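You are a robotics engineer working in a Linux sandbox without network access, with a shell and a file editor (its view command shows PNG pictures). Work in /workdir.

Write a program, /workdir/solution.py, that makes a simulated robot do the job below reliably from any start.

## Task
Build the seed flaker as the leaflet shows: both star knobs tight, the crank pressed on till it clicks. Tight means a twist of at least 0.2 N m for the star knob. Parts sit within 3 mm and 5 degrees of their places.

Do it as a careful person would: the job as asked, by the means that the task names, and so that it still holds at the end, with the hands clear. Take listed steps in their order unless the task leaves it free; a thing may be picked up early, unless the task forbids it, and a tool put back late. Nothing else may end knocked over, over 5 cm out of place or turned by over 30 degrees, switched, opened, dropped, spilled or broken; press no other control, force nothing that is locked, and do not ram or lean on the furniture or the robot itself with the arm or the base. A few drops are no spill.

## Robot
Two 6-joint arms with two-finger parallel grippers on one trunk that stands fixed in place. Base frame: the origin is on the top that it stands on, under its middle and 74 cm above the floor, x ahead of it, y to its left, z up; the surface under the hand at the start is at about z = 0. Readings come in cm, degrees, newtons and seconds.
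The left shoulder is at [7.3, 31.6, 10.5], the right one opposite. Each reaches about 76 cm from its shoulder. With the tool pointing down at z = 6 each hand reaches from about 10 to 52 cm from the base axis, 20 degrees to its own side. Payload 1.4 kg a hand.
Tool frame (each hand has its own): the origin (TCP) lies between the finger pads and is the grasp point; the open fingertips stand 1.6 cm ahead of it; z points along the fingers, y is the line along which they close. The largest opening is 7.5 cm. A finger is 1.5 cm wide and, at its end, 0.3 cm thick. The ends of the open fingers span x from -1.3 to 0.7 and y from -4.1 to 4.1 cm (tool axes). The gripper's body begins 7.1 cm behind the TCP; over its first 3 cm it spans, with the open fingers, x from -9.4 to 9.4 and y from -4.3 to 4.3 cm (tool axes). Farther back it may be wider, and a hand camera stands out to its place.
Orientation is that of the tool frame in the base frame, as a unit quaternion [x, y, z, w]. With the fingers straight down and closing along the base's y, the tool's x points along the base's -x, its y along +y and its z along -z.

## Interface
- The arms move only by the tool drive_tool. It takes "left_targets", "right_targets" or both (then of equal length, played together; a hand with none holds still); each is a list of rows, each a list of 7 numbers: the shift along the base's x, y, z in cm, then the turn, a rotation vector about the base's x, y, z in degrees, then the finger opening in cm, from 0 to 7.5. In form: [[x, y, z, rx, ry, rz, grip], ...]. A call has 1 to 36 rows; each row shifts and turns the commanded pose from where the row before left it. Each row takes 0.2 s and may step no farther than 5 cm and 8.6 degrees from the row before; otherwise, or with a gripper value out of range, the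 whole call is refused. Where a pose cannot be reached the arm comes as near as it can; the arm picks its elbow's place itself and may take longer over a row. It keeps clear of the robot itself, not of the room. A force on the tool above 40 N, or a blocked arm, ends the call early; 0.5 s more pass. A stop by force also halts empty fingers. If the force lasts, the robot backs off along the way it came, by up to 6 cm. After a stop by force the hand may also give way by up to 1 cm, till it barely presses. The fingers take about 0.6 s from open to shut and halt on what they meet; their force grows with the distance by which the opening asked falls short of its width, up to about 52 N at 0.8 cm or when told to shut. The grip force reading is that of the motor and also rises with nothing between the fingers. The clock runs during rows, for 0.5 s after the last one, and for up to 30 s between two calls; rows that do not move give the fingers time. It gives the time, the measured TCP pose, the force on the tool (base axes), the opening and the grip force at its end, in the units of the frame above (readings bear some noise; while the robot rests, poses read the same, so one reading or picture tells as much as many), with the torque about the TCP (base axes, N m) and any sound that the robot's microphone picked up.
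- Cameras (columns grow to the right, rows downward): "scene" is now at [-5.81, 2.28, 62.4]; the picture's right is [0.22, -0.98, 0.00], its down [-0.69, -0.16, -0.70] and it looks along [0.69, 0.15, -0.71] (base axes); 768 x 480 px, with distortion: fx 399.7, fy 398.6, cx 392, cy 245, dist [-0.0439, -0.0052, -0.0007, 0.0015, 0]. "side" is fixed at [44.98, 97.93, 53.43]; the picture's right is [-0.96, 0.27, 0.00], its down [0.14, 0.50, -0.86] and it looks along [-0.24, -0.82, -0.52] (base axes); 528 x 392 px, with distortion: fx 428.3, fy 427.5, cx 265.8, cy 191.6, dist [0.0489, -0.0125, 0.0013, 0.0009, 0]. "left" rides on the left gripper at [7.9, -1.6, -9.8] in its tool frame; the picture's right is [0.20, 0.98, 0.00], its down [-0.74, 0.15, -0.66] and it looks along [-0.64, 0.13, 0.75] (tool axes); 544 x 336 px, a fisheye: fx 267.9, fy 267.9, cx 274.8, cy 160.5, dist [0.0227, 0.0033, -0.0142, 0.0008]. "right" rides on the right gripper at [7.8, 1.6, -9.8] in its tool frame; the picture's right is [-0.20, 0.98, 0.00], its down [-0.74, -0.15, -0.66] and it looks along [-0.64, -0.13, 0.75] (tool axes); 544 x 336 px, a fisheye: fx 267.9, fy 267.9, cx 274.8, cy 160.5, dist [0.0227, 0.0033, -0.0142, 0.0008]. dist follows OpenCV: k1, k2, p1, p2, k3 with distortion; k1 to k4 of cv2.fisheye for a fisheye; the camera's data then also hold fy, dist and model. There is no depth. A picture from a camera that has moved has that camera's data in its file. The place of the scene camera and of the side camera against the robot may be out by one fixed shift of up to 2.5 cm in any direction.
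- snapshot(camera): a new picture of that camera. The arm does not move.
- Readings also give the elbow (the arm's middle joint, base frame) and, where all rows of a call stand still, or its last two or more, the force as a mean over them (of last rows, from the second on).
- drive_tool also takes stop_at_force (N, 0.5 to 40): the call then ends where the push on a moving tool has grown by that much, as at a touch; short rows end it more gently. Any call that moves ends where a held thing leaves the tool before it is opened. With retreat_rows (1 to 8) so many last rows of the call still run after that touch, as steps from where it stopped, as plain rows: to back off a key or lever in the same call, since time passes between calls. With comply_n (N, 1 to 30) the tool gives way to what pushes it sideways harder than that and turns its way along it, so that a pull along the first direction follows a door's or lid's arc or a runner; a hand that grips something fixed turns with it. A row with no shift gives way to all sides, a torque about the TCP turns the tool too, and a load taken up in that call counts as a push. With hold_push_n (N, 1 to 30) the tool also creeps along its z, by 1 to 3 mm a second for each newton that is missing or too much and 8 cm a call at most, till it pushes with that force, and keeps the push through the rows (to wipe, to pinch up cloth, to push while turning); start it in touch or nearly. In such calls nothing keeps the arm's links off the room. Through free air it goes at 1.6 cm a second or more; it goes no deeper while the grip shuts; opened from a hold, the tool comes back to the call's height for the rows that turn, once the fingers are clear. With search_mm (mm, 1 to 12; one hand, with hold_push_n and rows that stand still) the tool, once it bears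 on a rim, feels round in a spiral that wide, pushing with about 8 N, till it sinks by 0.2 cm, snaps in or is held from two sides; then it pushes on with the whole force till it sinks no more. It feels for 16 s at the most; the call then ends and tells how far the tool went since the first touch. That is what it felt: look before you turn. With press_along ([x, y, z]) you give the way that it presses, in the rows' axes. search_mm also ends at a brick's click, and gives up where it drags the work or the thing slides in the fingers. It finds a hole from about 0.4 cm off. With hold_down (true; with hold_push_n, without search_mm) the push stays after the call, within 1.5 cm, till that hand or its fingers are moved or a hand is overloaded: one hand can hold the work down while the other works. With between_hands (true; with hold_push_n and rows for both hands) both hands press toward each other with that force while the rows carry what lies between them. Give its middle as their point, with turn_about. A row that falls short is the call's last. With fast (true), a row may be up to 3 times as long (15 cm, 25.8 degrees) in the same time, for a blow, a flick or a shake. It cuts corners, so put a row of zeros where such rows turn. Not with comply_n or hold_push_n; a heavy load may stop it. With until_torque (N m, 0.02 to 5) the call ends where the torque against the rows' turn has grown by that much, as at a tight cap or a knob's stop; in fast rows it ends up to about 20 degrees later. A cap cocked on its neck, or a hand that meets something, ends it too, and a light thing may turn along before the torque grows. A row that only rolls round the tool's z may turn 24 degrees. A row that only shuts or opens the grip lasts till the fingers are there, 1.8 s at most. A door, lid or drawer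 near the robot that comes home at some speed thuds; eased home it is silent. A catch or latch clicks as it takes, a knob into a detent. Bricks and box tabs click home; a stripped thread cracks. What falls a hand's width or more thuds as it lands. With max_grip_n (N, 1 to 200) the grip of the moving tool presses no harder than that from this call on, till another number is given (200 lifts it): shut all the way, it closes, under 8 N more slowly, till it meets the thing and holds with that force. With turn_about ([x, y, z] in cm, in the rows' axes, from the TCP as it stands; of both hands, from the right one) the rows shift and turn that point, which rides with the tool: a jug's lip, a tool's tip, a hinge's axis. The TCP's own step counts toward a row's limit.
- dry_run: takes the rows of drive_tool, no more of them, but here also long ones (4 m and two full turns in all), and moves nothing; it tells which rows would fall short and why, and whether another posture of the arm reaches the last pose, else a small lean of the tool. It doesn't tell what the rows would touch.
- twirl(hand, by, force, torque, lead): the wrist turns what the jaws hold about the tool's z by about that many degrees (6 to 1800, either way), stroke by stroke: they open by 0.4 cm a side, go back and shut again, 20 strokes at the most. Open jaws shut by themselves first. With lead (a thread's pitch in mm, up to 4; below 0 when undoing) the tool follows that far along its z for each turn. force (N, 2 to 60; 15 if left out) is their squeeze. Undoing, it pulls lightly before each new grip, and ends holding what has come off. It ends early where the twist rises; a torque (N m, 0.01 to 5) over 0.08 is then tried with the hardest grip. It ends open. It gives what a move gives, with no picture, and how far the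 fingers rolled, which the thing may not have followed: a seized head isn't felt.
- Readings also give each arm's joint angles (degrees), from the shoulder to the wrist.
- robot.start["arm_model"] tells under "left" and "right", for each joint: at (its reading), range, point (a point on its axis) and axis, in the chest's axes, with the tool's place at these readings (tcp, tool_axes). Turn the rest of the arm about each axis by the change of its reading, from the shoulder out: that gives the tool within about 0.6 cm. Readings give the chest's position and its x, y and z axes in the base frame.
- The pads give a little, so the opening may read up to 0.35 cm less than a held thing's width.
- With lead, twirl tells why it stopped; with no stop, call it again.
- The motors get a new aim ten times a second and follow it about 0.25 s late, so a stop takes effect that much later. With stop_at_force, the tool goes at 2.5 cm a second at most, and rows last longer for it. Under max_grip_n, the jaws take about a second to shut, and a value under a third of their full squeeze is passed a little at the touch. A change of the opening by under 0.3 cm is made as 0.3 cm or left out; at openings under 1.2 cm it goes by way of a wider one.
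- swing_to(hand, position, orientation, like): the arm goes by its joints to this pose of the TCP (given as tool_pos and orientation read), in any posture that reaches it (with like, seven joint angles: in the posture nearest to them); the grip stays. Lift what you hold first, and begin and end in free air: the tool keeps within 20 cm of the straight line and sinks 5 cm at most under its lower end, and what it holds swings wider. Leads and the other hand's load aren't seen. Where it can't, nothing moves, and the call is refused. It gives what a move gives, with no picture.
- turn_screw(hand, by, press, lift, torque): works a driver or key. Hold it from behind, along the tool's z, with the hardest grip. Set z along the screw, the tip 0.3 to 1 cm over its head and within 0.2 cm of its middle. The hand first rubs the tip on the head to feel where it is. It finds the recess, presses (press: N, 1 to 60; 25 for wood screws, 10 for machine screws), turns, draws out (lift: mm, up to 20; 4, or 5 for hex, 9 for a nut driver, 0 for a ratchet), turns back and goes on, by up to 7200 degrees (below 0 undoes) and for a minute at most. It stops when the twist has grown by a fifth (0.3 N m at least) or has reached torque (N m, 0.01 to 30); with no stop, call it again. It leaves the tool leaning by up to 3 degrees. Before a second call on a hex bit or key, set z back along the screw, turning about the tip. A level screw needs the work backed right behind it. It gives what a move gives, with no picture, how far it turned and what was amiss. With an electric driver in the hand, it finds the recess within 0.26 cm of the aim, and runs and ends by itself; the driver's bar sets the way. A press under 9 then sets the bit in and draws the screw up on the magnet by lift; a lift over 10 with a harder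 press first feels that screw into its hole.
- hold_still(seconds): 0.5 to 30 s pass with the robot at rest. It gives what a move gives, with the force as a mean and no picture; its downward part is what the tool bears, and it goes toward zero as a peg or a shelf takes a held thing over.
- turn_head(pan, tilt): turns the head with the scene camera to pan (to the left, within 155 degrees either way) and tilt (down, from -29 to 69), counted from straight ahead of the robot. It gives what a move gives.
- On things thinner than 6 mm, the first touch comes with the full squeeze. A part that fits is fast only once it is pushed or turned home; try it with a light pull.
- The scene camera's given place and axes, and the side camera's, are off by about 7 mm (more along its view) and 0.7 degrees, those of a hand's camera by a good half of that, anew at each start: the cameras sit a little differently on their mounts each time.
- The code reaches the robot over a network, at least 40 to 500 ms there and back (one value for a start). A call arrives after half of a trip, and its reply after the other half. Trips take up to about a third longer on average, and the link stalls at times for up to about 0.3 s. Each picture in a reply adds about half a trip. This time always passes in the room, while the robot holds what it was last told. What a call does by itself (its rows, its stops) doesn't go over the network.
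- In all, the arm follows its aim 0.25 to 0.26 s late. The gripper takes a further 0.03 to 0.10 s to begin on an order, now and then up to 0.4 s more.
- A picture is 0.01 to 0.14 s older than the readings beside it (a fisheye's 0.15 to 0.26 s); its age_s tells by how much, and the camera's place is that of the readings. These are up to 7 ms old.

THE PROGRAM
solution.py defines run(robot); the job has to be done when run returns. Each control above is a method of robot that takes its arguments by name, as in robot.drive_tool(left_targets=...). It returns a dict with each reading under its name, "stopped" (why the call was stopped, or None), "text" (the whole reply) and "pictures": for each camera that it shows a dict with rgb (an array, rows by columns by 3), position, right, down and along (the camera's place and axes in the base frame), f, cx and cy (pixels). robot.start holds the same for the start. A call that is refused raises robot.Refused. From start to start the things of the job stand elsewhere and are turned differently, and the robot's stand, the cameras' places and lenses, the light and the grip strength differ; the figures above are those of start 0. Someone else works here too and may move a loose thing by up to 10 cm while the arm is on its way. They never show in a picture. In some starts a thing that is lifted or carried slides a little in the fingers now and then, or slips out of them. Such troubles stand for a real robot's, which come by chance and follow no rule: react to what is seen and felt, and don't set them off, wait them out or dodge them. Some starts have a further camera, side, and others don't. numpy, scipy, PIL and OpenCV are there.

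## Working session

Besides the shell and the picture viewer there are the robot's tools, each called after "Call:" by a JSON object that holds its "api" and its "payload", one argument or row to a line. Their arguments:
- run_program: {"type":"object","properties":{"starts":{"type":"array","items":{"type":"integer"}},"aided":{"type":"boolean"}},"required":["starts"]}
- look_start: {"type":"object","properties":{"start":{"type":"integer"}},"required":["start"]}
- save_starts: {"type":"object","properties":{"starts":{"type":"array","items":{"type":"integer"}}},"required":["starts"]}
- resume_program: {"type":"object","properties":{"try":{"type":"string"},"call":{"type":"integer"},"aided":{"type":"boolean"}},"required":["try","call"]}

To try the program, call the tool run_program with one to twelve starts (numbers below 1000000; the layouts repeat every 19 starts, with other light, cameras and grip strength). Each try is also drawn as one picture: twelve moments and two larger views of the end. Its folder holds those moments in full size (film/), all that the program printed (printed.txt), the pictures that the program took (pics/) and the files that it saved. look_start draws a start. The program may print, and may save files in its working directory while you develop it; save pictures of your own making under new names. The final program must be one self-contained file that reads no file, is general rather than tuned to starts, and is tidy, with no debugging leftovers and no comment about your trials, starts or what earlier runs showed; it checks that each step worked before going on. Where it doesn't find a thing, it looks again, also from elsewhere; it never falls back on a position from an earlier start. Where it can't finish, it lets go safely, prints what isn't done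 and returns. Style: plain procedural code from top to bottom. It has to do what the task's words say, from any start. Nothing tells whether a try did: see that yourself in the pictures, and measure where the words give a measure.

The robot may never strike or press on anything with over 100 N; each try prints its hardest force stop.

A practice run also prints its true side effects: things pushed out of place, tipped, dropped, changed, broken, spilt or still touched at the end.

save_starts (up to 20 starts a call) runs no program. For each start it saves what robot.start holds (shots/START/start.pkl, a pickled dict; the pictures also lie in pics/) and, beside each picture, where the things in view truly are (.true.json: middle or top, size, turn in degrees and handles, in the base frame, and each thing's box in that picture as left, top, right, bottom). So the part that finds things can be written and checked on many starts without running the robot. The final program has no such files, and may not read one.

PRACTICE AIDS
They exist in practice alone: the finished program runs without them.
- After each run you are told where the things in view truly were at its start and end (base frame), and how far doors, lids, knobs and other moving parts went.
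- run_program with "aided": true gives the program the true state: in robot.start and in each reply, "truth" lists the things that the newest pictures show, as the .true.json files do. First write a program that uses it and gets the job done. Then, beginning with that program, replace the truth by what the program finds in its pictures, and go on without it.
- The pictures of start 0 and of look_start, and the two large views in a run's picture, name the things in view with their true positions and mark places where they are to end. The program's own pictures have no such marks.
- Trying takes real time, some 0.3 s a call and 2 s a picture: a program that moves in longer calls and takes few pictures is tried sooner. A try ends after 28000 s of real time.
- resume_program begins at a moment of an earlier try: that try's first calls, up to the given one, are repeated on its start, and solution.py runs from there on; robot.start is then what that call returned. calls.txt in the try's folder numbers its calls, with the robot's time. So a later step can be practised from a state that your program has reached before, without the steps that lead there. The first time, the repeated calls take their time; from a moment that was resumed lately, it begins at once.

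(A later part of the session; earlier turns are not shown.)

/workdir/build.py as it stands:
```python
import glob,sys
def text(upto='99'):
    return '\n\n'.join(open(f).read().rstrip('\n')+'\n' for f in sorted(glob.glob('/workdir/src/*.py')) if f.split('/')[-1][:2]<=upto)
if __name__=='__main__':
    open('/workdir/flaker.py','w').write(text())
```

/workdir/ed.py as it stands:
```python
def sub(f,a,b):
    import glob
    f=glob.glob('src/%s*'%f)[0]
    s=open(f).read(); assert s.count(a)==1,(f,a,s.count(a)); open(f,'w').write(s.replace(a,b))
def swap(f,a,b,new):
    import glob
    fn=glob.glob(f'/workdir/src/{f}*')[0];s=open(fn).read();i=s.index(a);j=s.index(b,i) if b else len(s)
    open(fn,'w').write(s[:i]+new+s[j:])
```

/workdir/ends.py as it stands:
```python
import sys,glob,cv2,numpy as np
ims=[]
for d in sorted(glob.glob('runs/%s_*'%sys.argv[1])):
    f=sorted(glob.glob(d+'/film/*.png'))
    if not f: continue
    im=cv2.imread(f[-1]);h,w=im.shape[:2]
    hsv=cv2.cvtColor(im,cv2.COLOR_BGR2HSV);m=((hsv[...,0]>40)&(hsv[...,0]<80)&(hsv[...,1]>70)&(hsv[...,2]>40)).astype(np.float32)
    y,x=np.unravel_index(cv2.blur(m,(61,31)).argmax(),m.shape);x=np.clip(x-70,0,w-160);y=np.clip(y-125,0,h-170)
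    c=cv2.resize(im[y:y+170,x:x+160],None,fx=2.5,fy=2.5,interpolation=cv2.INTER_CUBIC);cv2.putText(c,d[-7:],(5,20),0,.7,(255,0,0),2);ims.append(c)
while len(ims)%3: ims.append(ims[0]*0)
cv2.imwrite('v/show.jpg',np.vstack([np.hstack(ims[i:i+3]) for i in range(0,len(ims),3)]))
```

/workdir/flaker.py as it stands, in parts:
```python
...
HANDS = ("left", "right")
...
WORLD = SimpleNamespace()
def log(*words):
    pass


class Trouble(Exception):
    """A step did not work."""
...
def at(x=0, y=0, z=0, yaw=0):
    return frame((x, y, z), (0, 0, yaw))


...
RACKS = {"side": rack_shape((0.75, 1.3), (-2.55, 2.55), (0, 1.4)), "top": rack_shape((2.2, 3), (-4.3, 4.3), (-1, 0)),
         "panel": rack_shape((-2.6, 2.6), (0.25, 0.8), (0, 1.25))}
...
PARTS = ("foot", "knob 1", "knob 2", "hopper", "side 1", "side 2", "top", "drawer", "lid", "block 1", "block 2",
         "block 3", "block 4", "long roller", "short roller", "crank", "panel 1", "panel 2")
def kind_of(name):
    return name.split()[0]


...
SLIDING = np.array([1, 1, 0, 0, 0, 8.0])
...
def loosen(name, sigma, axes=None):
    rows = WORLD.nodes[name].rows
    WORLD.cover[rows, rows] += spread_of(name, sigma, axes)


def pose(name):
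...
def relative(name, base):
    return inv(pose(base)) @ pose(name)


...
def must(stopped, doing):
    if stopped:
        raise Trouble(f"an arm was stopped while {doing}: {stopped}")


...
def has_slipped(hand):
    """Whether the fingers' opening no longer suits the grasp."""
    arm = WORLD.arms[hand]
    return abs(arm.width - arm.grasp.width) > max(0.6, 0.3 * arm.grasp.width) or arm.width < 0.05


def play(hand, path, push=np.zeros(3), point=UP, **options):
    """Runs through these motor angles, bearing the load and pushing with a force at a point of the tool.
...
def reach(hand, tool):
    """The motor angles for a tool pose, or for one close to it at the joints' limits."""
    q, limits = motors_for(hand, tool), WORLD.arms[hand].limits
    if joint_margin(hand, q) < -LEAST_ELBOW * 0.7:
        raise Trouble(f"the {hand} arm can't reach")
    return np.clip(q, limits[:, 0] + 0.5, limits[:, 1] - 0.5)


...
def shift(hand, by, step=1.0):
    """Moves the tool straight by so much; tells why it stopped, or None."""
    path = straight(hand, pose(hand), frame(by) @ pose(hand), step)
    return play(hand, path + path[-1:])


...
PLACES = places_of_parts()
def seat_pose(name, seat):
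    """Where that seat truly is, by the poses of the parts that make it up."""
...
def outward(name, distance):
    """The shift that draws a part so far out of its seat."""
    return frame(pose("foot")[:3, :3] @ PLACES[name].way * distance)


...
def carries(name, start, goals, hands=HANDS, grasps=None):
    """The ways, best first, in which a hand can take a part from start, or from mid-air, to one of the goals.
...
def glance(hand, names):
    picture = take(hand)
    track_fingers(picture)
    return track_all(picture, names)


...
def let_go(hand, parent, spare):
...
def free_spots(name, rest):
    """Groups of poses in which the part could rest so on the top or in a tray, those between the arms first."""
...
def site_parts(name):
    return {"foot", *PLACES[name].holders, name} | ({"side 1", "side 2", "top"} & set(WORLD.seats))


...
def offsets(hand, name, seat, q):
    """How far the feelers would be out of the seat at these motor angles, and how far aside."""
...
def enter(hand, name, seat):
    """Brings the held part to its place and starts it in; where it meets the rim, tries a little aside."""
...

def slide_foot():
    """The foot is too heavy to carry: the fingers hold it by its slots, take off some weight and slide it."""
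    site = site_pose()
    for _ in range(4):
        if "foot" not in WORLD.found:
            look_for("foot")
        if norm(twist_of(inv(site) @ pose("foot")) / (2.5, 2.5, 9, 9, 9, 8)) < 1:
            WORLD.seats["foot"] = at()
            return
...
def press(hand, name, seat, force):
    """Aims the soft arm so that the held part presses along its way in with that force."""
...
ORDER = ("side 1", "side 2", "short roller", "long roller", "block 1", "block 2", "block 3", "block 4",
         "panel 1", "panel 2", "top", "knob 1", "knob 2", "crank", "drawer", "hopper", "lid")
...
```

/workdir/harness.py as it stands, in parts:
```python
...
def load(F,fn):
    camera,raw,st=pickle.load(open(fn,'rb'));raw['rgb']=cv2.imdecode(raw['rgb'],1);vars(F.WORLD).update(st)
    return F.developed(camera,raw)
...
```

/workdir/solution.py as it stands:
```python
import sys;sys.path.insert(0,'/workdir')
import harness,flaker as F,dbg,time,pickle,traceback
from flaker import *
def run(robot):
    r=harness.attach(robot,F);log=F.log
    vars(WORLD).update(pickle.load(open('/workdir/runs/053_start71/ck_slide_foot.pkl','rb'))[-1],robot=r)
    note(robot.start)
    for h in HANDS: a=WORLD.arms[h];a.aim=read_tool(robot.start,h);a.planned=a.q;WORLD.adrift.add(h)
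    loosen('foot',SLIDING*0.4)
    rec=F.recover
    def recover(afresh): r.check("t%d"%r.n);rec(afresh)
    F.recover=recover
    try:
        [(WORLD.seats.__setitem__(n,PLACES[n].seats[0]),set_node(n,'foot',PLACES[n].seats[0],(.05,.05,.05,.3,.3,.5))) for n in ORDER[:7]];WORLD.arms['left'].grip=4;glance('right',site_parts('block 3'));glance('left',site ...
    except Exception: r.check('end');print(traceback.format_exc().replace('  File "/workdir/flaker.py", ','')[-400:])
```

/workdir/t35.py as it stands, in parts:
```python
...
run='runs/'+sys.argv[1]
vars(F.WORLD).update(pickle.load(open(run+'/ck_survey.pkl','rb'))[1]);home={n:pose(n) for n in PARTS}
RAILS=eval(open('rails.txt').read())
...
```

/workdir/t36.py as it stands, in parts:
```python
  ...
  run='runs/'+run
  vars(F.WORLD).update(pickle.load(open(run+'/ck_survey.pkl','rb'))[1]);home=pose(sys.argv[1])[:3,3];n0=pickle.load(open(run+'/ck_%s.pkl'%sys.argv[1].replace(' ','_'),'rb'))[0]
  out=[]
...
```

```bash
cd /workdir; cat > t39.py <<'E'
import pickle,glob,sys,flaker as F
from flaker import *
for run in sorted(glob.glob('runs/045_start*')+glob.glob('runs/044_start*')):
    diff=[]
    try: vars(WORLD).update(pickle.load(open(run+'/ck_survey.pkl','rb'))[1])
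    except Exception: continue
    racks=[(RACKS[kind_of(n)],pose(n),0) for n in PARTS if kind_of(n) in RACKS]
    for prev,n in zip(('slide_foot',)+ORDER,ORDER):
        try: vars(WORLD).update(pickle.load(open(run+'/ck_%s.pkl'%prev.replace(' ','_'),'rb'))[1],misses=[],mishaps=0)
        except Exception: break
        if n not in WORLD.found: continue
        o=[]
        for r in ([],racks):
            WORLD.racks=r;o.append([(h,id(g)) for h,g,i in carries(n,pose(n),[[pose(n)]])])
        if o[0]!=o[1]: diff.append((n,len(o[0]),len(o[1])))
    print(run,diff,len(list(islice(free_spots('hopper',at()),40))),flush=True)
E
time python3 t39.py; ./final; python3 lint.py solution.py; cp solution.py frozen/final_d.py; cp -r src frozen/src_c14b
```

```text
runs/044_start45 [] 40
runs/044_start46 [] 40
runs/044_start47 [] 40
runs/044_start48 [] 40
runs/044_start49 [] 40
runs/044_start50 [] 40
runs/044_start51 [] 40
runs/044_start53 [] 40
runs/045_start54 [] 40
runs/045_start55 [] 40
runs/045_start56 [] 40
runs/045_start57 [] 40
runs/045_start58 [] 40
runs/045_start59 [] 40
unused top ['run']
lines 2619 long []
real	0m31.054s
user	0m30.593s
sys	0m0.228s
```

Call:
{"api": "run_program", "payload": {
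  "starts": [77,78,79,80,81,82]
}}

```text
start 77: the program ran to its end; ended at 1855 s after 811 calls; force stops 0; side effects: none; picture: runs/058_start77/film.png
truly, at the start (base frame, cm): flaker foot middle [39.5, 26.9, 1.3], turned -74.0 degrees; flaker side middle [43.0, 51.3, 7.0], turned -86.0 degrees; guard panel middle [39.9, 60.9, 3.4], turned -86.0 degrees; bearing block middle [31.6, 49.1, 1.9], turned -86.0 degrees; bearing block middle [25.7, 48.6, 1.9], turned -86.0 degrees; flaker side middle [43.5, 44.9, 7.0], turned 94.0 degrees; guard panel middle [45.3, 61.3, 3.4], turned -86.0 degrees; bearing block middle [32.0, 43.3, 1.9], turned -86.0 degrees; bearing block middle [26.1, 42.9, 1.9], turned -86.0 degrees; long roller middle [26.5, 0.6, 2.0], turned 0.0 degrees; short roller middle [33.2, 2.0, 2.0], turned 0.0 degrees; flaker top middle [28.4, 59.4, 1.9], turned -86.0 degrees; seed hopper middle [44.3, -16.4, 3.9], turned -109.0 degrees; hopper lid middle [34.8, -17.0, 2.1], turned -90.0 degrees; flake drawer middle [44.4, -6.0, 2.2], turned -90.0 degrees; star knob middle [26.0, -12.5, 1.2], turned -90.0 degrees
truly, at the end (base frame, cm): flaker foot middle [35.8, 24.2, 1.3], turned -60.0 degrees; flaker side middle [33.8, 27.7, 7.6], turned -60.0 degrees; guard panel middle [39.1, 26.2, 9.4], turned 121.0 degrees; bearing block middle [32.4, 26.9, 10.9], turned -60.0 degrees; bearing block middle [36.5, 19.9, 10.9], turned -60.0 degrees; flaker side middle [37.9, 20.7, 7.6], turned 120.0 degrees; guard panel middle [32.4, 22.3, 9.4], turned 121.0 degrees; bearing block middle [35.2, 28.5, 10.9], turned -59.0 degrees; bearing block middle [39.3, 21.6, 10.9], turned -60.0 degrees; long roller middle [35.2, 22.2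, 9.0], turned -149.0 degrees; flaker top middle [35.8, 24.3, 13.0], turned -60.0 degrees; seed hopper middle [35.8, 24.3, 16.2], turned -86.0 degrees; hopper lid middle [35.7, 24.3, 20.7], turned -30.0 degrees; flake drawer middle [34.9, 23.6, 4.4], turned -59.0 degrees; star knob middle [33.7, 27.7, 14.3], turned -36.0 degrees; star knob middle [37.9, 20.7, 14.3], turned 46.0 degrees
The knob 1 is tight at 0.34 N m.
The knob 2 is tight at 0.42 N m.
The crank has clicked on.
The seed flaker is built.

start 78: the program ran to its end; ended at 1844 s after 755 calls; force stops 0; side effects: none; picture: runs/058_start78/film.png
truly, at the start (base frame, cm): flaker foot middle [40.0, 16.9, 1.3], turned 80.0 degrees; flaker side middle [43.3, 45.8, 7.0], turned -89.0 degrees; guard panel middle [40.6, 55.5, 3.4], turned -89.0 degrees; bearing block middle [31.9, 44.1, 1.9], turned -89.0 degrees; bearing block middle [25.9, 43.9, 1.9], turned -89.0 degrees; flaker side middle [43.5, 39.3, 7.0], turned 91.0 degrees; guard panel middle [46.1, 55.6, 3.4], turned -89.0 degrees; bearing block middle [32.0, 38.3, 1.9], turned -89.0 degrees; bearing block middle [26.0, 38.1, 1.9], turned -89.0 degrees; long roller middle [26.5, -4.4, 2.0], turned 0.0 degrees; short roller middle [33.2, -3.0, 2.0], turned 0.0 degrees; flaker top middle [29.1, 54.5, 1.9], turned -89.0 degrees; seed hopper middle [45.1, -24.7, 3.9], turned 32.0 degrees; hopper lid middle [34.8, -22.0, 2.1], turned -90.0 degrees; flake drawer middle [44.4, -11.0, 2.2], turned -90.0 degrees; star knob middle [26.0, -17.5, 1.2], turned -90.0 degrees
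truly, at the end (base frame, cm): flaker foot middle [30.7, 16.7, 1.3], turned -78.0 degrees; flaker side middle [29.8, 20.6, 7.6], turned -78.0 degrees; guard panel middle [34.5, 17.5, 9.4], turned 103.0 degrees; bearing block middle [28.2, 20.2, 11.0], turned -78.0 degrees; bearing block middle [29.9, 12.4, 11.0], turned -78.0 degrees; flaker side middle [31.6, 12.8, 7.6], turned 102.0 degrees; guard panel middle [26.9, 15.9, 9.4], turned 103.0 degrees; bearing block middle [31.4, 20.9, 10.9], turned -78.0 degrees; bearing block middle [33.2, 13.1, 10.9], turned -78.0 degrees; long roller middle [29.4, 15.0, 9.0], turned -167.0 degrees; short roller middle [32.3, 17.0, 9.0], turned 13.0 degrees; flaker top middle [30.8, 16.6, 13.0], turned -77.0 degrees; seed hopper middle [30.8, 16.6, 16.2], turned 132.0 degrees; hopper lid middle [30.8, 16.6, 20.7], turned -78.0 degrees; flake drawer middle [29.5, 16.5, 4.4], turned -78.0 degrees; star knob middle [31.6, 12.8, 14.3], turned -9.0 degrees
The knob 1 is tight at 0.36 N m.
The knob 2 is tight at 0.34 N m.
The crank has clicked on.
The seed flaker is built.

start 79: the program ran to its end; ended at 2167 s after 893 calls; force stops 0; side effects: none; picture: runs/058_start79/film.png
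truly, at the start (base frame, cm): flaker foot middle [41.4, 25.8, 1.3], turned -145.0 degrees; flaker side middle [43.9, 50.4, 7.0], turned -89.0 degrees; guard panel middle [41.1, 60.1, 3.4], turned -89.0 degrees; bearing block middle [32.4, 48.6, 1.9], turned -89.0 degrees; bearing block middle [26.4, 48.5, 1.9], turned -89.0 degrees; flaker side middle [44.1, 43.9, 7.0], turned 91.0 degrees; guard panel middle [46.6, 60.2, 3.4], turned -89.0 degrees; bearing block middle [32.6, 42.8, 1.9], turned -89.0 degrees; bearing block middle [26.6, 42.7, 1.9], turned -89.0 degrees; long roller middle [26.5, -0.1, 2.0], turned 0.0 degrees; short roller middle [33.2, 1.3, 2.0], turned 0.0 degrees; flaker top middle [29.7, 59.0, 1.9], turned -89.0 degrees; seed hopper middle [46.0, -18.1, 3.9], turned -90.0 degrees; hopper lid middle [34.8, -17.7, 2.1], turned -90.0 degrees; flake drawer middle [44.4, -6.6, 2.2], turned -90.0 degrees; star knob middle [26.0, -13.2, 1.2], turned -90.0 degrees
truly, at the end (base frame, cm): flaker foot middle [30.6, 23.0, 1.3], turned -67.0 degrees; flaker side middle [29.0, 26.6, 7.6], turned -67.0 degrees; guard panel middle [34.2, 24.6, 9.4], turned 113.0 degrees; bearing block middle [27.5, 25.9, 10.9], turned -67.0 degrees; bearing block middle [30.7, 18.6, 10.9], turned -67.0 degrees; flaker side middle [32.2, 19.3, 7.6], turned 113.0 degrees; guard panel middle [27.0, 21.5, 9.4], turned 113.0 degrees; bearing block middle [30.5, 27.4, 10.9], turned -67.0 degrees; bearing block middle [33.7, 20.0, 10.9], turned -67.0 degrees; long roller middle [29.7, 21.0, 9.0], turned -157.0 degrees; short roller middle [32.1, 23.7, 9.0], turned 24.0 degrees; flaker top middle [30.7, 23.0, 13.0], turned -66.0 degrees; seed hopper middle [30.8, 23.0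, 16.2], turned -70.0 degrees; hopper lid middle [30.8, 23.0, 20.7], turned -66.0 degrees; flake drawer middle [29.6, 22.6, 4.4], turned -67.0 degrees; star knob middle [29.0, 26.6, 14.3], turned -47.0 degrees
The knob 1 is tight at 0.39 N m.
The knob 2 is tight at 0.40 N m.
The crank has clicked on.
Trying again, as an arm was stopped while putting in the drawer: left hand out of reach, approached as far as the arm can.
Trying again, as the lid isn't where it was.
The seed flaker is built.

start 80: the program ran to its end; ended at 2515 s after 796 calls; force stops 2, the hardest at 41 N; side effects: none; picture: runs/058_start80/film.png
truly, at the start (base frame, cm): flaker foot middle [39.6, 23.2, 1.3], turned 81.0 degrees; flaker side middle [43.5, 50.0, 7.0], turned -90.0 degrees; guard panel middle [40.9, 59.7, 3.4], turned -90.0 degrees; bearing block middle [32.0, 48.4, 1.9], turned -90.0 degrees; bearing block middle [26.0, 48.3, 1.9], turned -90.0 degrees; flaker side middle [43.5, 42.7, 7.0], turned 90.0 degrees; guard panel middle [46.4, 59.7, 3.4], turned -90.0 degrees; bearing block middle [32.1, 42.6, 1.9], turned -90.0 degrees; bearing block middle [26.1, 42.5, 1.9], turned -90.0 degrees; long roller middle [26.5, 0.6, 2.0], turned 0.0 degrees; short roller middle [33.2, 2.0, 2.0], turned 0.0 degrees; flaker top middle [29.4, 58.9, 1.9], turned -90.0 degrees; seed hopper middle [46.0, -17.5, 3.9], turned -90.0 degrees; hopper lid middle [34.8, -17.0, 2.1], turned -90.0 degrees; flake drawer middle [44.4, -6.0, 2.2], turned -90.0 degrees; star knob middle [26.0, -12.5, 1.2], turned -90.0 degrees
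truly, at the end (base frame, cm): flaker foot middle [32.2, 18.8, 1.3], turned -88.0 degrees; flaker side middle [32.0, 22.8, 7.6], turned -88.0 degrees; guard panel middle [36.1, 19.0, 9.4], turned 93.0 degrees; bearing block middle [30.4, 22.8, 10.9], turned -88.0 degrees; bearing block middle [30.8, 14.8, 10.9], turned -88.0 degrees; flaker side middle [32.4, 14.8, 7.6], turned 92.0 degrees; guard panel middle [28.3, 18.7, 9.4], turned 93.0 degrees; bearing block middle [33.7, 22.9, 10.9], turned -88.0 degrees; bearing block middle [34.0, 15.0, 10.9], turned -88.0 degrees; long roller middle [30.6, 17.5, 9.0], turned -177.0 degrees; short roller middle [33.9, 18.9, 9.0], turned 2.0 degrees; flaker top middle [32.2, 18.8, 13.0], turned 92.0 degrees; seed hopper middle [46.0, -17.5, 3.9], turned -90.0 degrees; hopper lid middle [34.8, -17.0, 2.1], turned -90.0 degrees; flake drawer middle [44.4, -6.0, 2.2], turned -90.0 degrees; star knob middle [32.0, 22.8, 14.3], turned -69.0 degrees
The knob 1 is tight at 0.39 N m.
The knob 2 is tight at 0.35 N m.
Trying again, as an arm was stopped while pressing on the crank: stopped in row 4 (left hand): the arm was blocked; the commanded pose is now the measured one.
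Trying again, as the left arm has met something on its way.
Trying again, as an arm was stopped while on its way: stopped in row 10 (left hand): the held thing left the tool; the commanded pose is now the measured one.
Trying again, as an arm was stopped while reaching for the crank: stopped in row 8 (right hand): the force on the tool passed its limit at 41 N (the readings are from after the stop); the commanded pose is now the measured one.
Trying again, as an arm was stopped while on its way: stopped in row 13 (left hand): the held thing left the tool; the commanded pose is now the measured one.
Trying again, as the crank lies where no hand can take it.
Trying again, as the crank isn't where it was.
Trying again, as the crank isn't where it was.
Gave up: an arm was stopped while reaching for the crank: stopped in row 9 (left hand): the force on the tool passed its limit at 40 N (the readings are from after the stop); the commanded pose is now the measured one. Not fitted: crank, drawer, hopper, lid.

start 81: the program ran to its end; ended at 1944 s after 824 calls; force stops 0; side effects: none; picture: runs/058_start81/film.png
truly, at the start (base frame, cm): flaker foot middle [40.6, 15.4, 1.3], turned -165.0 degrees; flaker side middle [43.4, 45.9, 7.0], turned -88.0 degrees; guard panel middle [40.5, 55.5, 3.4], turned -88.0 degrees; bearing block middle [31.9, 44.0, 1.9], turned -88.0 degrees; bearing block middle [25.9, 43.7, 1.9], turned -88.0 degrees; flaker side middle [43.6, 39.4, 7.0], turned 92.0 degrees; guard panel middle [46.0, 55.7, 3.4], turned -88.0 degrees; bearing block middle [32.1, 38.2, 1.9], turned -88.0 degrees; bearing block middle [26.1, 38.0, 1.9], turned -88.0 degrees; long roller middle [26.5, -4.4, 2.0], turned 0.0 degrees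; short roller middle [33.2, -3.0, 2.0], turned 0.0 degrees; flaker top middle [29.1, 54.4, 1.9], turned -88.0 degrees; seed hopper middle [48.3, -21.1, 3.9], turned 158.0 degrees; hopper lid middle [34.8, -22.0, 2.1], turned -90.0 degrees; flake drawer middle [44.4, -11.0, 2.2], turned -90.0 degrees; star knob middle [26.0, -17.5, 1.2], turned -90.0 degrees
truly, at the end (base frame, cm): flaker foot middle [29.9, 17.6, 1.3], turned -78.0 degrees; flaker side middle [29.1, 21.5, 7.6], turned -78.0 degrees; guard panel middle [33.7, 18.5, 9.4], turned 103.0 degrees; bearing block middle [27.5, 21.1, 10.9], turned -78.0 degrees; bearing block middle [29.2, 13.4, 10.9], turned -78.0 degrees; flaker side middle [30.8, 13.7, 7.6], turned 102.0 degrees; guard panel middle [26.2, 16.8, 9.4], turned 102.0 degrees; bearing block middle [30.7, 21.9, 10.9], turned -78.0 degrees; bearing block middle [32.4, 14.1, 10.9], turned -78.0 degrees; long roller middle [28.6, 15.9, 9.0], turned -168.0 degrees; short roller middle [31.6, 18.0, 9.0], turned 13.0 degrees; flaker top middle [30.0, 17.6, 13.0], turned -78.0 degrees; seed hopper middle [30.1, 17.6, 16.2], turned -130.0 degrees; hopper lid middle [30.2, 17.6, 20.7], turned -78.0 degrees; flake drawer middle [28.8, 17.5, 4.4], turned -78.0 degrees; star knob middle [30.8, 13.7, 14.3], turned -50.0 degrees
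The knob 1 is tight at 0.35 N m.
The knob 2 is tight at 0.31 N m.
The crank has clicked on.
The seed flaker is built.

start 82: the program ran to its end; ended at 1871 s after 831 calls; force stops 0; side effects: none; picture: runs/058_start82/film.png
truly, at the start (base frame, cm): flaker foot middle [33.0, 27.6, 1.3], turned -175.0 degrees; flaker side middle [39.2, 48.3, 7.0], turned -91.0 degrees; guard panel middle [36.9, 58.1, 3.4], turned -91.0 degrees; bearing block middle [27.7, 47.0, 1.9], turned -91.0 degrees; bearing block middle [21.7, 47.1, 1.9], turned -91.0 degrees; flaker side middle [39.1, 41.8, 7.0], turned 89.0 degrees; guard panel middle [42.4, 58.0, 3.4], turned -91.0 degrees; bearing block middle [27.5, 41.2, 1.9], turned -91.0 degrees; bearing block middle [21.5, 41.3, 1.9], turned -91.0 degrees; long roller middle [21.5, 0.6, 2.0], turned 0.0 degrees; short roller middle [28.2, 2.0, 2.0], turned 0.0 degrees; flaker top middle [25.4, 57.6, 1.9], turned -91.0 degrees; seed hopper middle [42.1, -15.9, 3.9], turned -19.0 degrees; hopper lid middle [29.8, -17.0, 2.1], turned -90.0 degrees; flake drawer middle [39.4, -6.0, 2.2], turned -90.0 degrees; star knob middle [21.0, -12.5, 1.2], turned -90.0 degrees
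truly, at the end (base frame, cm): flaker foot middle [33.8, 21.9, 1.3], turned -67.0 degrees; flaker side middle [32.2, 25.6, 7.6], turned -66.0 degrees; guard panel middle [37.4, 23.5, 9.4], turned 114.0 degrees; bearing block middle [30.7, 24.9, 10.9], turned -66.0 degrees; bearing block middle [33.9, 17.7, 10.9], turned -67.0 degrees; flaker side middle [35.4, 18.3, 7.6], turned 113.0 degrees; guard panel middle [30.2, 20.4, 9.4], turned 114.0 degrees; bearing block middle [33.7, 26.2, 10.9], turned -66.0 degrees; bearing block middle [36.9, 19.0, 10.9], turned -66.0 degrees; long roller middle [32.9, 20.0, 9.0], turned -156.0 degrees; short roller middle [35.3, 22.6, 9.0], turned -156.0 degrees; flaker top middle [33.9, 21.9, 13.0], turned -67.0 degrees; seed hopper middle [33.9, 21.9, 16.2], turned -33.0 degrees; hopper lid middle [34.0, 21.9, 20.7], turned -38.0 degrees; flake drawer middle [32.8, 21.5, 4.4], turned -66.0 degrees; star knob middle [32.2, 25.6, 14.3], turned -44.0 degrees
The knob 1 is tight at 0.34 N m.
The knob 2 is tight at 0.34 N m.
The crank has clicked on.
The seed flaker is built.
```

```bash
cd /workdir; python3 ends.py 058; cp v/show.jpg v/ends.jpg; cat src/87_crank.py; awk '{if(NR>1&&$2-p>9.5)print $0,$2-p;p=$2}' runs/058_start80/calls.txt | tail -32 | tr '\n' ';'; ls runs/058_start80/pics/*.png | tail -95 | xargs -n1 basename | sed 's/.png//' | tr '\n' ' '; ls runs/058_start80/film
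```

```text
def press(hand, name, seat, force):
    """Aims the soft arm so that the held part presses along its way in with that force."""
    arm = WORLD.arms[hand]
    T = outward(name, offsets(hand, name, seat, arm.q)[0] - 0.2 * np.sign(force)) @ seat_pose(name, seat)
    held = relative(name, hand)
    must(play(hand, [reach(hand, T @ inv(held))] * 4, outward(name, -force)[:3, 3], held[:3, 3]),
         f"pressing on the {name}")
    log("push", force, "%.2f" % offsets(hand, name, seat, arm.q)[0], offsets(hand, name, seat, arm.q)[1])
    return any(sound in str(WORLD.reply.get("heard")) for sound in ("snap", "click"))


def press_on(hand, name, seat):
    """Slides the held crank on to its shaft and presses ever harder until it clicks."""
    for _ in range(3):
        enter(hand, name, seat)
        for force in (0, 1, 2, 3, 5, 8, 11, 13, 15, 17, 19, 21, 23, 25):
            clicked = press(hand, name, seat, force)
            if clicked or offsets(hand, name, seat, WORLD.arms[hand].q)[0] < -0.8 - 0.09 * force:
                break
        for force in (min(force, 8), 2, 0, -2, 0):
            press(hand, name, seat, force)
        loosen("foot", SLIDING * 0.3)
        for camera in HANDS:
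            glance(camera, site_parts(name) - {name})
        if clicked and offsets(hand, name, seat, WORLD.arms[hand].q)[0] < 0.7:
            break
        must(shift(hand, outward(name, 3)[:3, 3], 0.5), f"drawing off the {name}")
    else:
        raise Trouble(f"the {name} doesn't click")
    print(f"The {name} has clicked on.")
    let_go(hand, "foot", PLACES[name].spare)


def note_swing(hand, name, seat):
    """The crank's weight turns the roller: looks where it has come to rest."""
    WORLD.robot.hold_still(seconds=3)
    picture, merits = take(hand), {}
    for turn in range(0, 360, 15):
        set_node(name, "foot", seat @ turned(x=turn), (0.1, 0.1, 0.1, 7, 1, 1))
        merits[turn] = evidence(picture, name)[0]
    log({k: round(v, 1) for k, v in merits.items()})
    WORLD.seats[name] = seat @ turned(x=max(merits, key=merits.get))
    set_node(name, "foot", WORLD.seats[name], (0.1, 0.1, 0.1, 7, 1, 1))


def slide_in(hand, name, seat):
    """Slides the held drawer in as far as the hand has room."""
    spot = PLACES[name]
    enter(hand, name, at(z=0.2) @ seat)
    goal = outward(name, spot.short) @ seat_pose(name, at(z=0.1) @ seat) @ inv(relative(name, hand))
    must(go_straight(hand, goal, 0.5), f"putting in the {name}")
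    log("home", name, offsets(hand, name, seat, WORLD.arms[hand].q))
    let_go(hand, "foot", spot.spare)


def shut(hand, name, seat):
    glance(hand, site_parts(name))
    push_home(name, seat)
    check_seat(hand, name, seat)
5 24.0 s drive_tool 14.2;24 129.1 s drive_tool 37.3;641 1579.1 s drive_tool 37.8;646 1610.0 s drive_tool 25.5;652 1659.1 s drive_tool 35;656 1702.8 s drive_tool 37.8;669 1740.0 s drive_tool 9.6;688 1834.9 s drive_tool 35.1;696 1886.2 s drive_tool 29.4;705 1947.2 s drive_tool 33.3;709 1986.5 s drive_tool 35.1;713 2003.8 s drive_tool 9.6;715 2019.6 s drive_tool 15.7;719 2056.5 s drive_tool 33.2;734 2140.6 s drive_tool 34.1;738 2169.5 s drive_tool 22.8;744 2200.1 s drive_tool 15.1;748 2241.3 s drive_tool 37.5;758 2299.9 s drive_tool 31.7;764 2327.3 s drive_tool 14.2;768 2369.1 s drive_tool 35.1;774 2419.9 s drive_tool 37.9;779 2440.0 s drive_tool 11.1;784 2483.4 s drive_tool 36.9;392_right 406_left 411_left 429_left 451_left 473_left 500_left 501_right 503_right 508_right 516_left 519_left 524_left 526_right 529_left 530_right 539_left 544_left 562_left 584_left 606_left 635_left 636_right 639_left 641_left 648_left 650_right 652_left 653_right 675_left 680_left 689_right 691_right 693_right 697_left 699_left 701_right 703_right 705_right 707_left 710_left 714_right 716_right 718_right 720_right 726_left 739_left 741_left 743_left 745_right 747_right 750_right 752_right 757_right 759_right 761_right 763_right 766_right 768_right 770_right 772_right 774_right 776_right 781_left 783_left 788_right 790_right 792_right 794_right 796_right 799_right 801_right 803_right 805_right 807_right 809_right 813_right 815_right 817_right 820_right 822_right 824_right 826_right 828_right 830_left 832_left 834_left 837_left 840_left 843_left 845_left 848_left 850_left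 852_left 854_left 00_0s.png
01_67s.png
02_147s.png
03_243s.png
04_400s.png
05_561s.png
06_880s.png
07_1149s.png
08_1419s.png
09_1755s.png
10_2057s.png
11_2515s.png
```

View /workdir/v/ends.jpg

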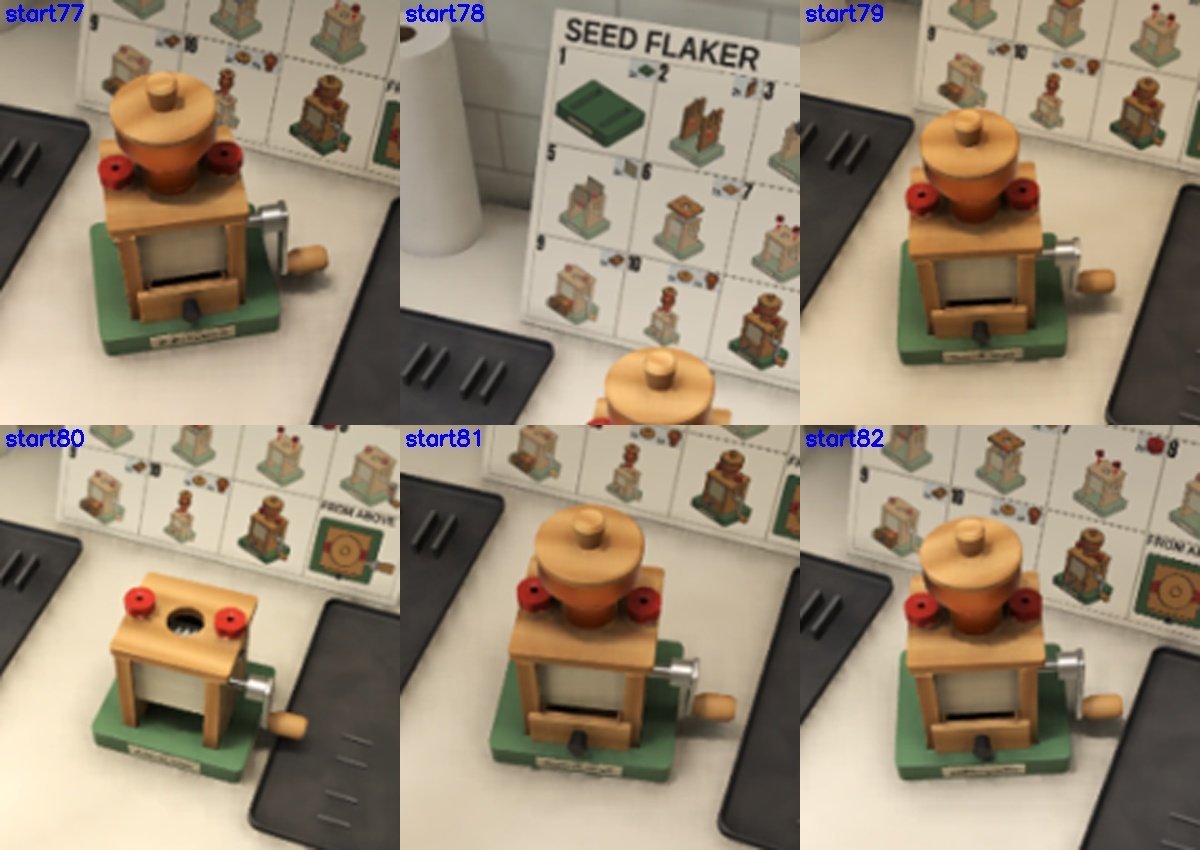

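```bash
cd /workdir; grep -n "def take" -A6 src/40*; grep -n "WORLD.reply\|heard" src/*; python3 - <<'E'
from ed import sub,swap
swap('87','def press(hand','def note_swing','''def press(hand, name, seat, force):
    """Aims the soft arm so that the held part presses along its way in with that force; gives how far it is out.

    A hard press may end its call as a blocked arm, even as the part snaps home.
    """
    arm = WORLD.arms[hand]
    T = outward(name, offsets(hand, name, seat, arm.q)[0] - 0.2 * np.sign(force)) @ seat_pose(name, seat)
    held = relative(name, hand)
    play(hand, [reach(hand, T @ inv(held))] * 4, outward(name, -force)[:3, 3], held[:3, 3])
    log("push", force, "%.2f" % offsets(hand, name, seat, arm.q)[0], offsets(hand, name, seat, arm.q)[1])
    if has_slipped(hand) and not WORLD.clicked:
        raise Trouble(f"the {name} has slipped")
    return offsets(hand, name, seat, arm.q)[0]


def press_on(hand, name, seat):
    """Slides the held crank on to its shaft and presses ever harder until it clicks.

    Where the click and the depth disagree, a light pull tells whether it is fast.
    """
    for _ in range(3):
        enter(hand, name, seat)
        WORLD.clicked = False
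        for force in (0, 1, 2, 3, 5, 8, 11, 13, 15, 17, 19, 21, 23, 25):
            if press(hand, name, seat, force) < -0.8 - 0.09 * force or WORLD.clicked:
                break
        for force in (min(force, 8), 2, 0, -2, 0):
            press(hand, name, seat, force)
        loosen("foot", SLIDING * 0.3)
        for camera in HANDS:
            glance(camera, site_parts(name) - {name})
        out = offsets(hand, name, seat, WORLD.arms[hand].q)[0]
        signs = WORLD.clicked, out < 0.7
        if all(signs) or any(signs) and all(press(hand, name, seat, force) < out + 0.6 - 0.12 * force
                                            for force in (-3, -6, -9, -3, 0)):
            break
        must(shift(hand, outward(name, 3)[:3, 3], 0.5), f"drawing off the {name}")
    else:
        raise Trouble(f"the {name} doesn't click")
    print(f"The {name} has clicked on." if WORLD.clicked else f"No click was heard, but the {name} is home and fast.")
    let_go(hand, "foot", PLACES[name].spare)


''')
sub('30','''    WORLD.reply = reply
''','''    WORLD.reply = reply
    WORLD.clicked |= any(sound in str(reply.get("heard")) for sound in ("snap", "click"))
''')
sub('30','''                       dice=np.random''','''                       clicked=False, dice=np.random''')
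E
python3 build.py; grep -h "push \|heard" runs/045_start5[45]/log.txt | cut -c1-170 | head -80; grep -h "blocked" runs/04*/log.txt | cut -c1-220 | head
```

```text
54:def take(camera):
55-    raw = WORLD.robot.snapshot(camera=camera)["pictures"][camera]
56-    if camera in HANDS:
57-        note_tool(camera, read_camera(raw) @ inv(WORLD.arms[camera].mount))
58-    return developed(camera, raw)
59-
60-
src/30_state.py:211:    WORLD.reply = reply
src/86_knob.py:67:        idle += [] if snug else [WORLD.reply[hand + "_wrist_torque"][2]]
src/86_knob.py:69:        log("stroke", stroke, "%.2f" % height, WORLD.reply[hand + "_wrist_torque"], snug)
src/86_knob.py:75:            twists.append(WORLD.reply[hand + "_wrist_torque"][2] - np.median(idle))
src/87_crank.py:9:    return any(sound in str(WORLD.reply.get("heard")) for sound in ("snap", "click"))
594 push 0 1.04 [[ 0.   -0.03  0.02]]
595 push 1 0.59 [[0.   0.12 0.03]]
596 push 2 0.18 [[0.   0.11 0.02]]
597 push 3 0.10 [[0.   0.05 0.03]]
598 push 5 -0.05 [[0.   0.03 0.01]]
599 push 8 -0.30 [[0.   0.04 0.06]]
600 push 11 -0.49 [[0.   0.03 0.17]]
601 push 13 -0.68 [[0.   0.05 0.25]]
602 push 15 -0.86 [[0.   0.07 0.34]]
603 drive_tool {'left_targets': 4} t=1540 ([32.17, 10.69, 12.41], [5.9, -13.2, 3.4], 0.44)  {'heard': 'snap'}
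603 push 17 -1.06 [[0.   0.05 0.39]]
604 push 8 -0.82 [[0.   0.03 0.58]]
605 push 2 -0.33 [[0.   0.05 0.47]]
606 push 0 0.09 [[ 0.   -0.07  0.12]]
607 push -2 0.24 [[ 0.   -0.04  0.08]]
608 push 0 0.20 [[ 0.   -0.04  0.1 ]]
552 push 0 0.91 [[ 0.    0.06 -0.01]]
553 push 1 0.42 [[0.   0.05 0.01]]
554 push 2 -0.04 [[0.   0.05 0.04]]
555 push 3 -0.11 [[0.   0.04 0.07]]
556 push 5 -0.30 [[0.   0.06 0.03]]
557 push 8 -0.46 [[0.   0.05 0.03]]
558 push 11 -0.65 [[0.   0.06 0.12]]
559 push 13 -0.76 [[0.   0.05 0.2 ]]
560 push 15 -0.88 [[0.   0.12 0.23]]
561 drive_tool {'left_targets': 4} t=1358 ([37.12, 22.95, 12.08], [9.8, -16.4, 1.0], 0.45)  {'heard': 'snap'}
561 push 17 -1.12 [[0.   0.15 0.38]]
562 push 8 -0.86 [[0.   0.08 0.38]]
563 push 2 -0.36 [[0.   0.07 0.21]]
564 push 0 -0.06 [[ 0.   -0.02  0.03]]
565 push -2 0.12 [[ 0.   -0.02  0.04]]
566 push 0 -0.05 [[0.   0.07 0.04]]
45 drive_tool {'left_targets': 3} t=168 ([32.02, 22.05, 3.13], [0.5, -1.9, -2.5], 6.5) stopped in row 3 (left hand): the arm was blocked; the commanded pose is now the measured one {'stops so far': 1, 'stopped in row 3 (
45 TROUBLE an arm was stopped while sliding the foot: stopped in row 3 (left hand): the arm was blocked; the commanded pose is now the measured one
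```

```bash
cd /workdir && ./final && python3 lint.py solution.py; cp solution.py frozen/final_e.py; cp -r src frozen/src_c14c; diff frozen/final_d.py solution.py; wc -l solution.py
```

```text
unused top ['run']
lines 2630 long []
633a634
>     WORLD.clicked |= any(sound in str(reply.get("heard")) for sound in ("snap", "click"))
641c642
<                        dice=np.random.default_rng(1))
---
>                        clicked=False, dice=np.random.default_rng(1))
2486c2487,2490
<     """Aims the soft arm so that the held part presses along its way in with that force."""
---
>     """Aims the soft arm so that the held part presses along its way in with that force; gives how far it is out.
> 
>     A hard press may end its call as a blocked arm, even as the part snaps home.
>     """
2490,2492c2494,2497
<     must(play(hand, [reach(hand, T @ inv(held))] * 4, outward(name, -force)[:3, 3], held[:3, 3]),
<          f"pressing on the {name}")
<     return any(sound in str(WORLD.reply.get("heard")) for sound in ("snap", "click"))
---
>     play(hand, [reach(hand, T @ inv(held))] * 4, outward(name, -force)[:3, 3], held[:3, 3])
>     if has_slipped(hand) and not WORLD.clicked:
>         raise Trouble(f"the {name} has slipped")
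>     return offsets(hand, name, seat, arm.q)[0]
2496c2501,2504
<     """Slides the held crank on to its shaft and presses ever harder until it clicks."""
---
>     """Slides the held crank on to its shaft and presses ever harder until it clicks.
> 
>     Where the click and the depth disagree, a light pull tells whether it is fast.
>     """
2498a2507
>         WORLD.clicked = False
2500,2501c2509
<             clicked = press(hand, name, seat, force)
<             if clicked or offsets(hand, name, seat, WORLD.arms[hand].q)[0] < -0.8 - 0.09 * force:
---
>             if press(hand, name, seat, force) < -0.8 - 0.09 * force or WORLD.clicked:
2508c2516,2519
<         if clicked and offsets(hand, name, seat, WORLD.arms[hand].q)[0] < 0.7:
---
>         out = offsets(hand, name, seat, WORLD.arms[hand].q)[0]
>         signs = WORLD.clicked, out < 0.7
>         if all(signs) or any(signs) and all(press(hand, name, seat, force) < out + 0.6 - 0.12 * force
>                                             for force in (-3, -6, -9, -3, 0)):
2513c2524
<     print(f"The {name} has clicked on.")
---
>     print(f"The {name} has clicked on." if WORLD.clicked else f"No click was heard, but the {name} is home and fast.")
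2630 solution.py
```

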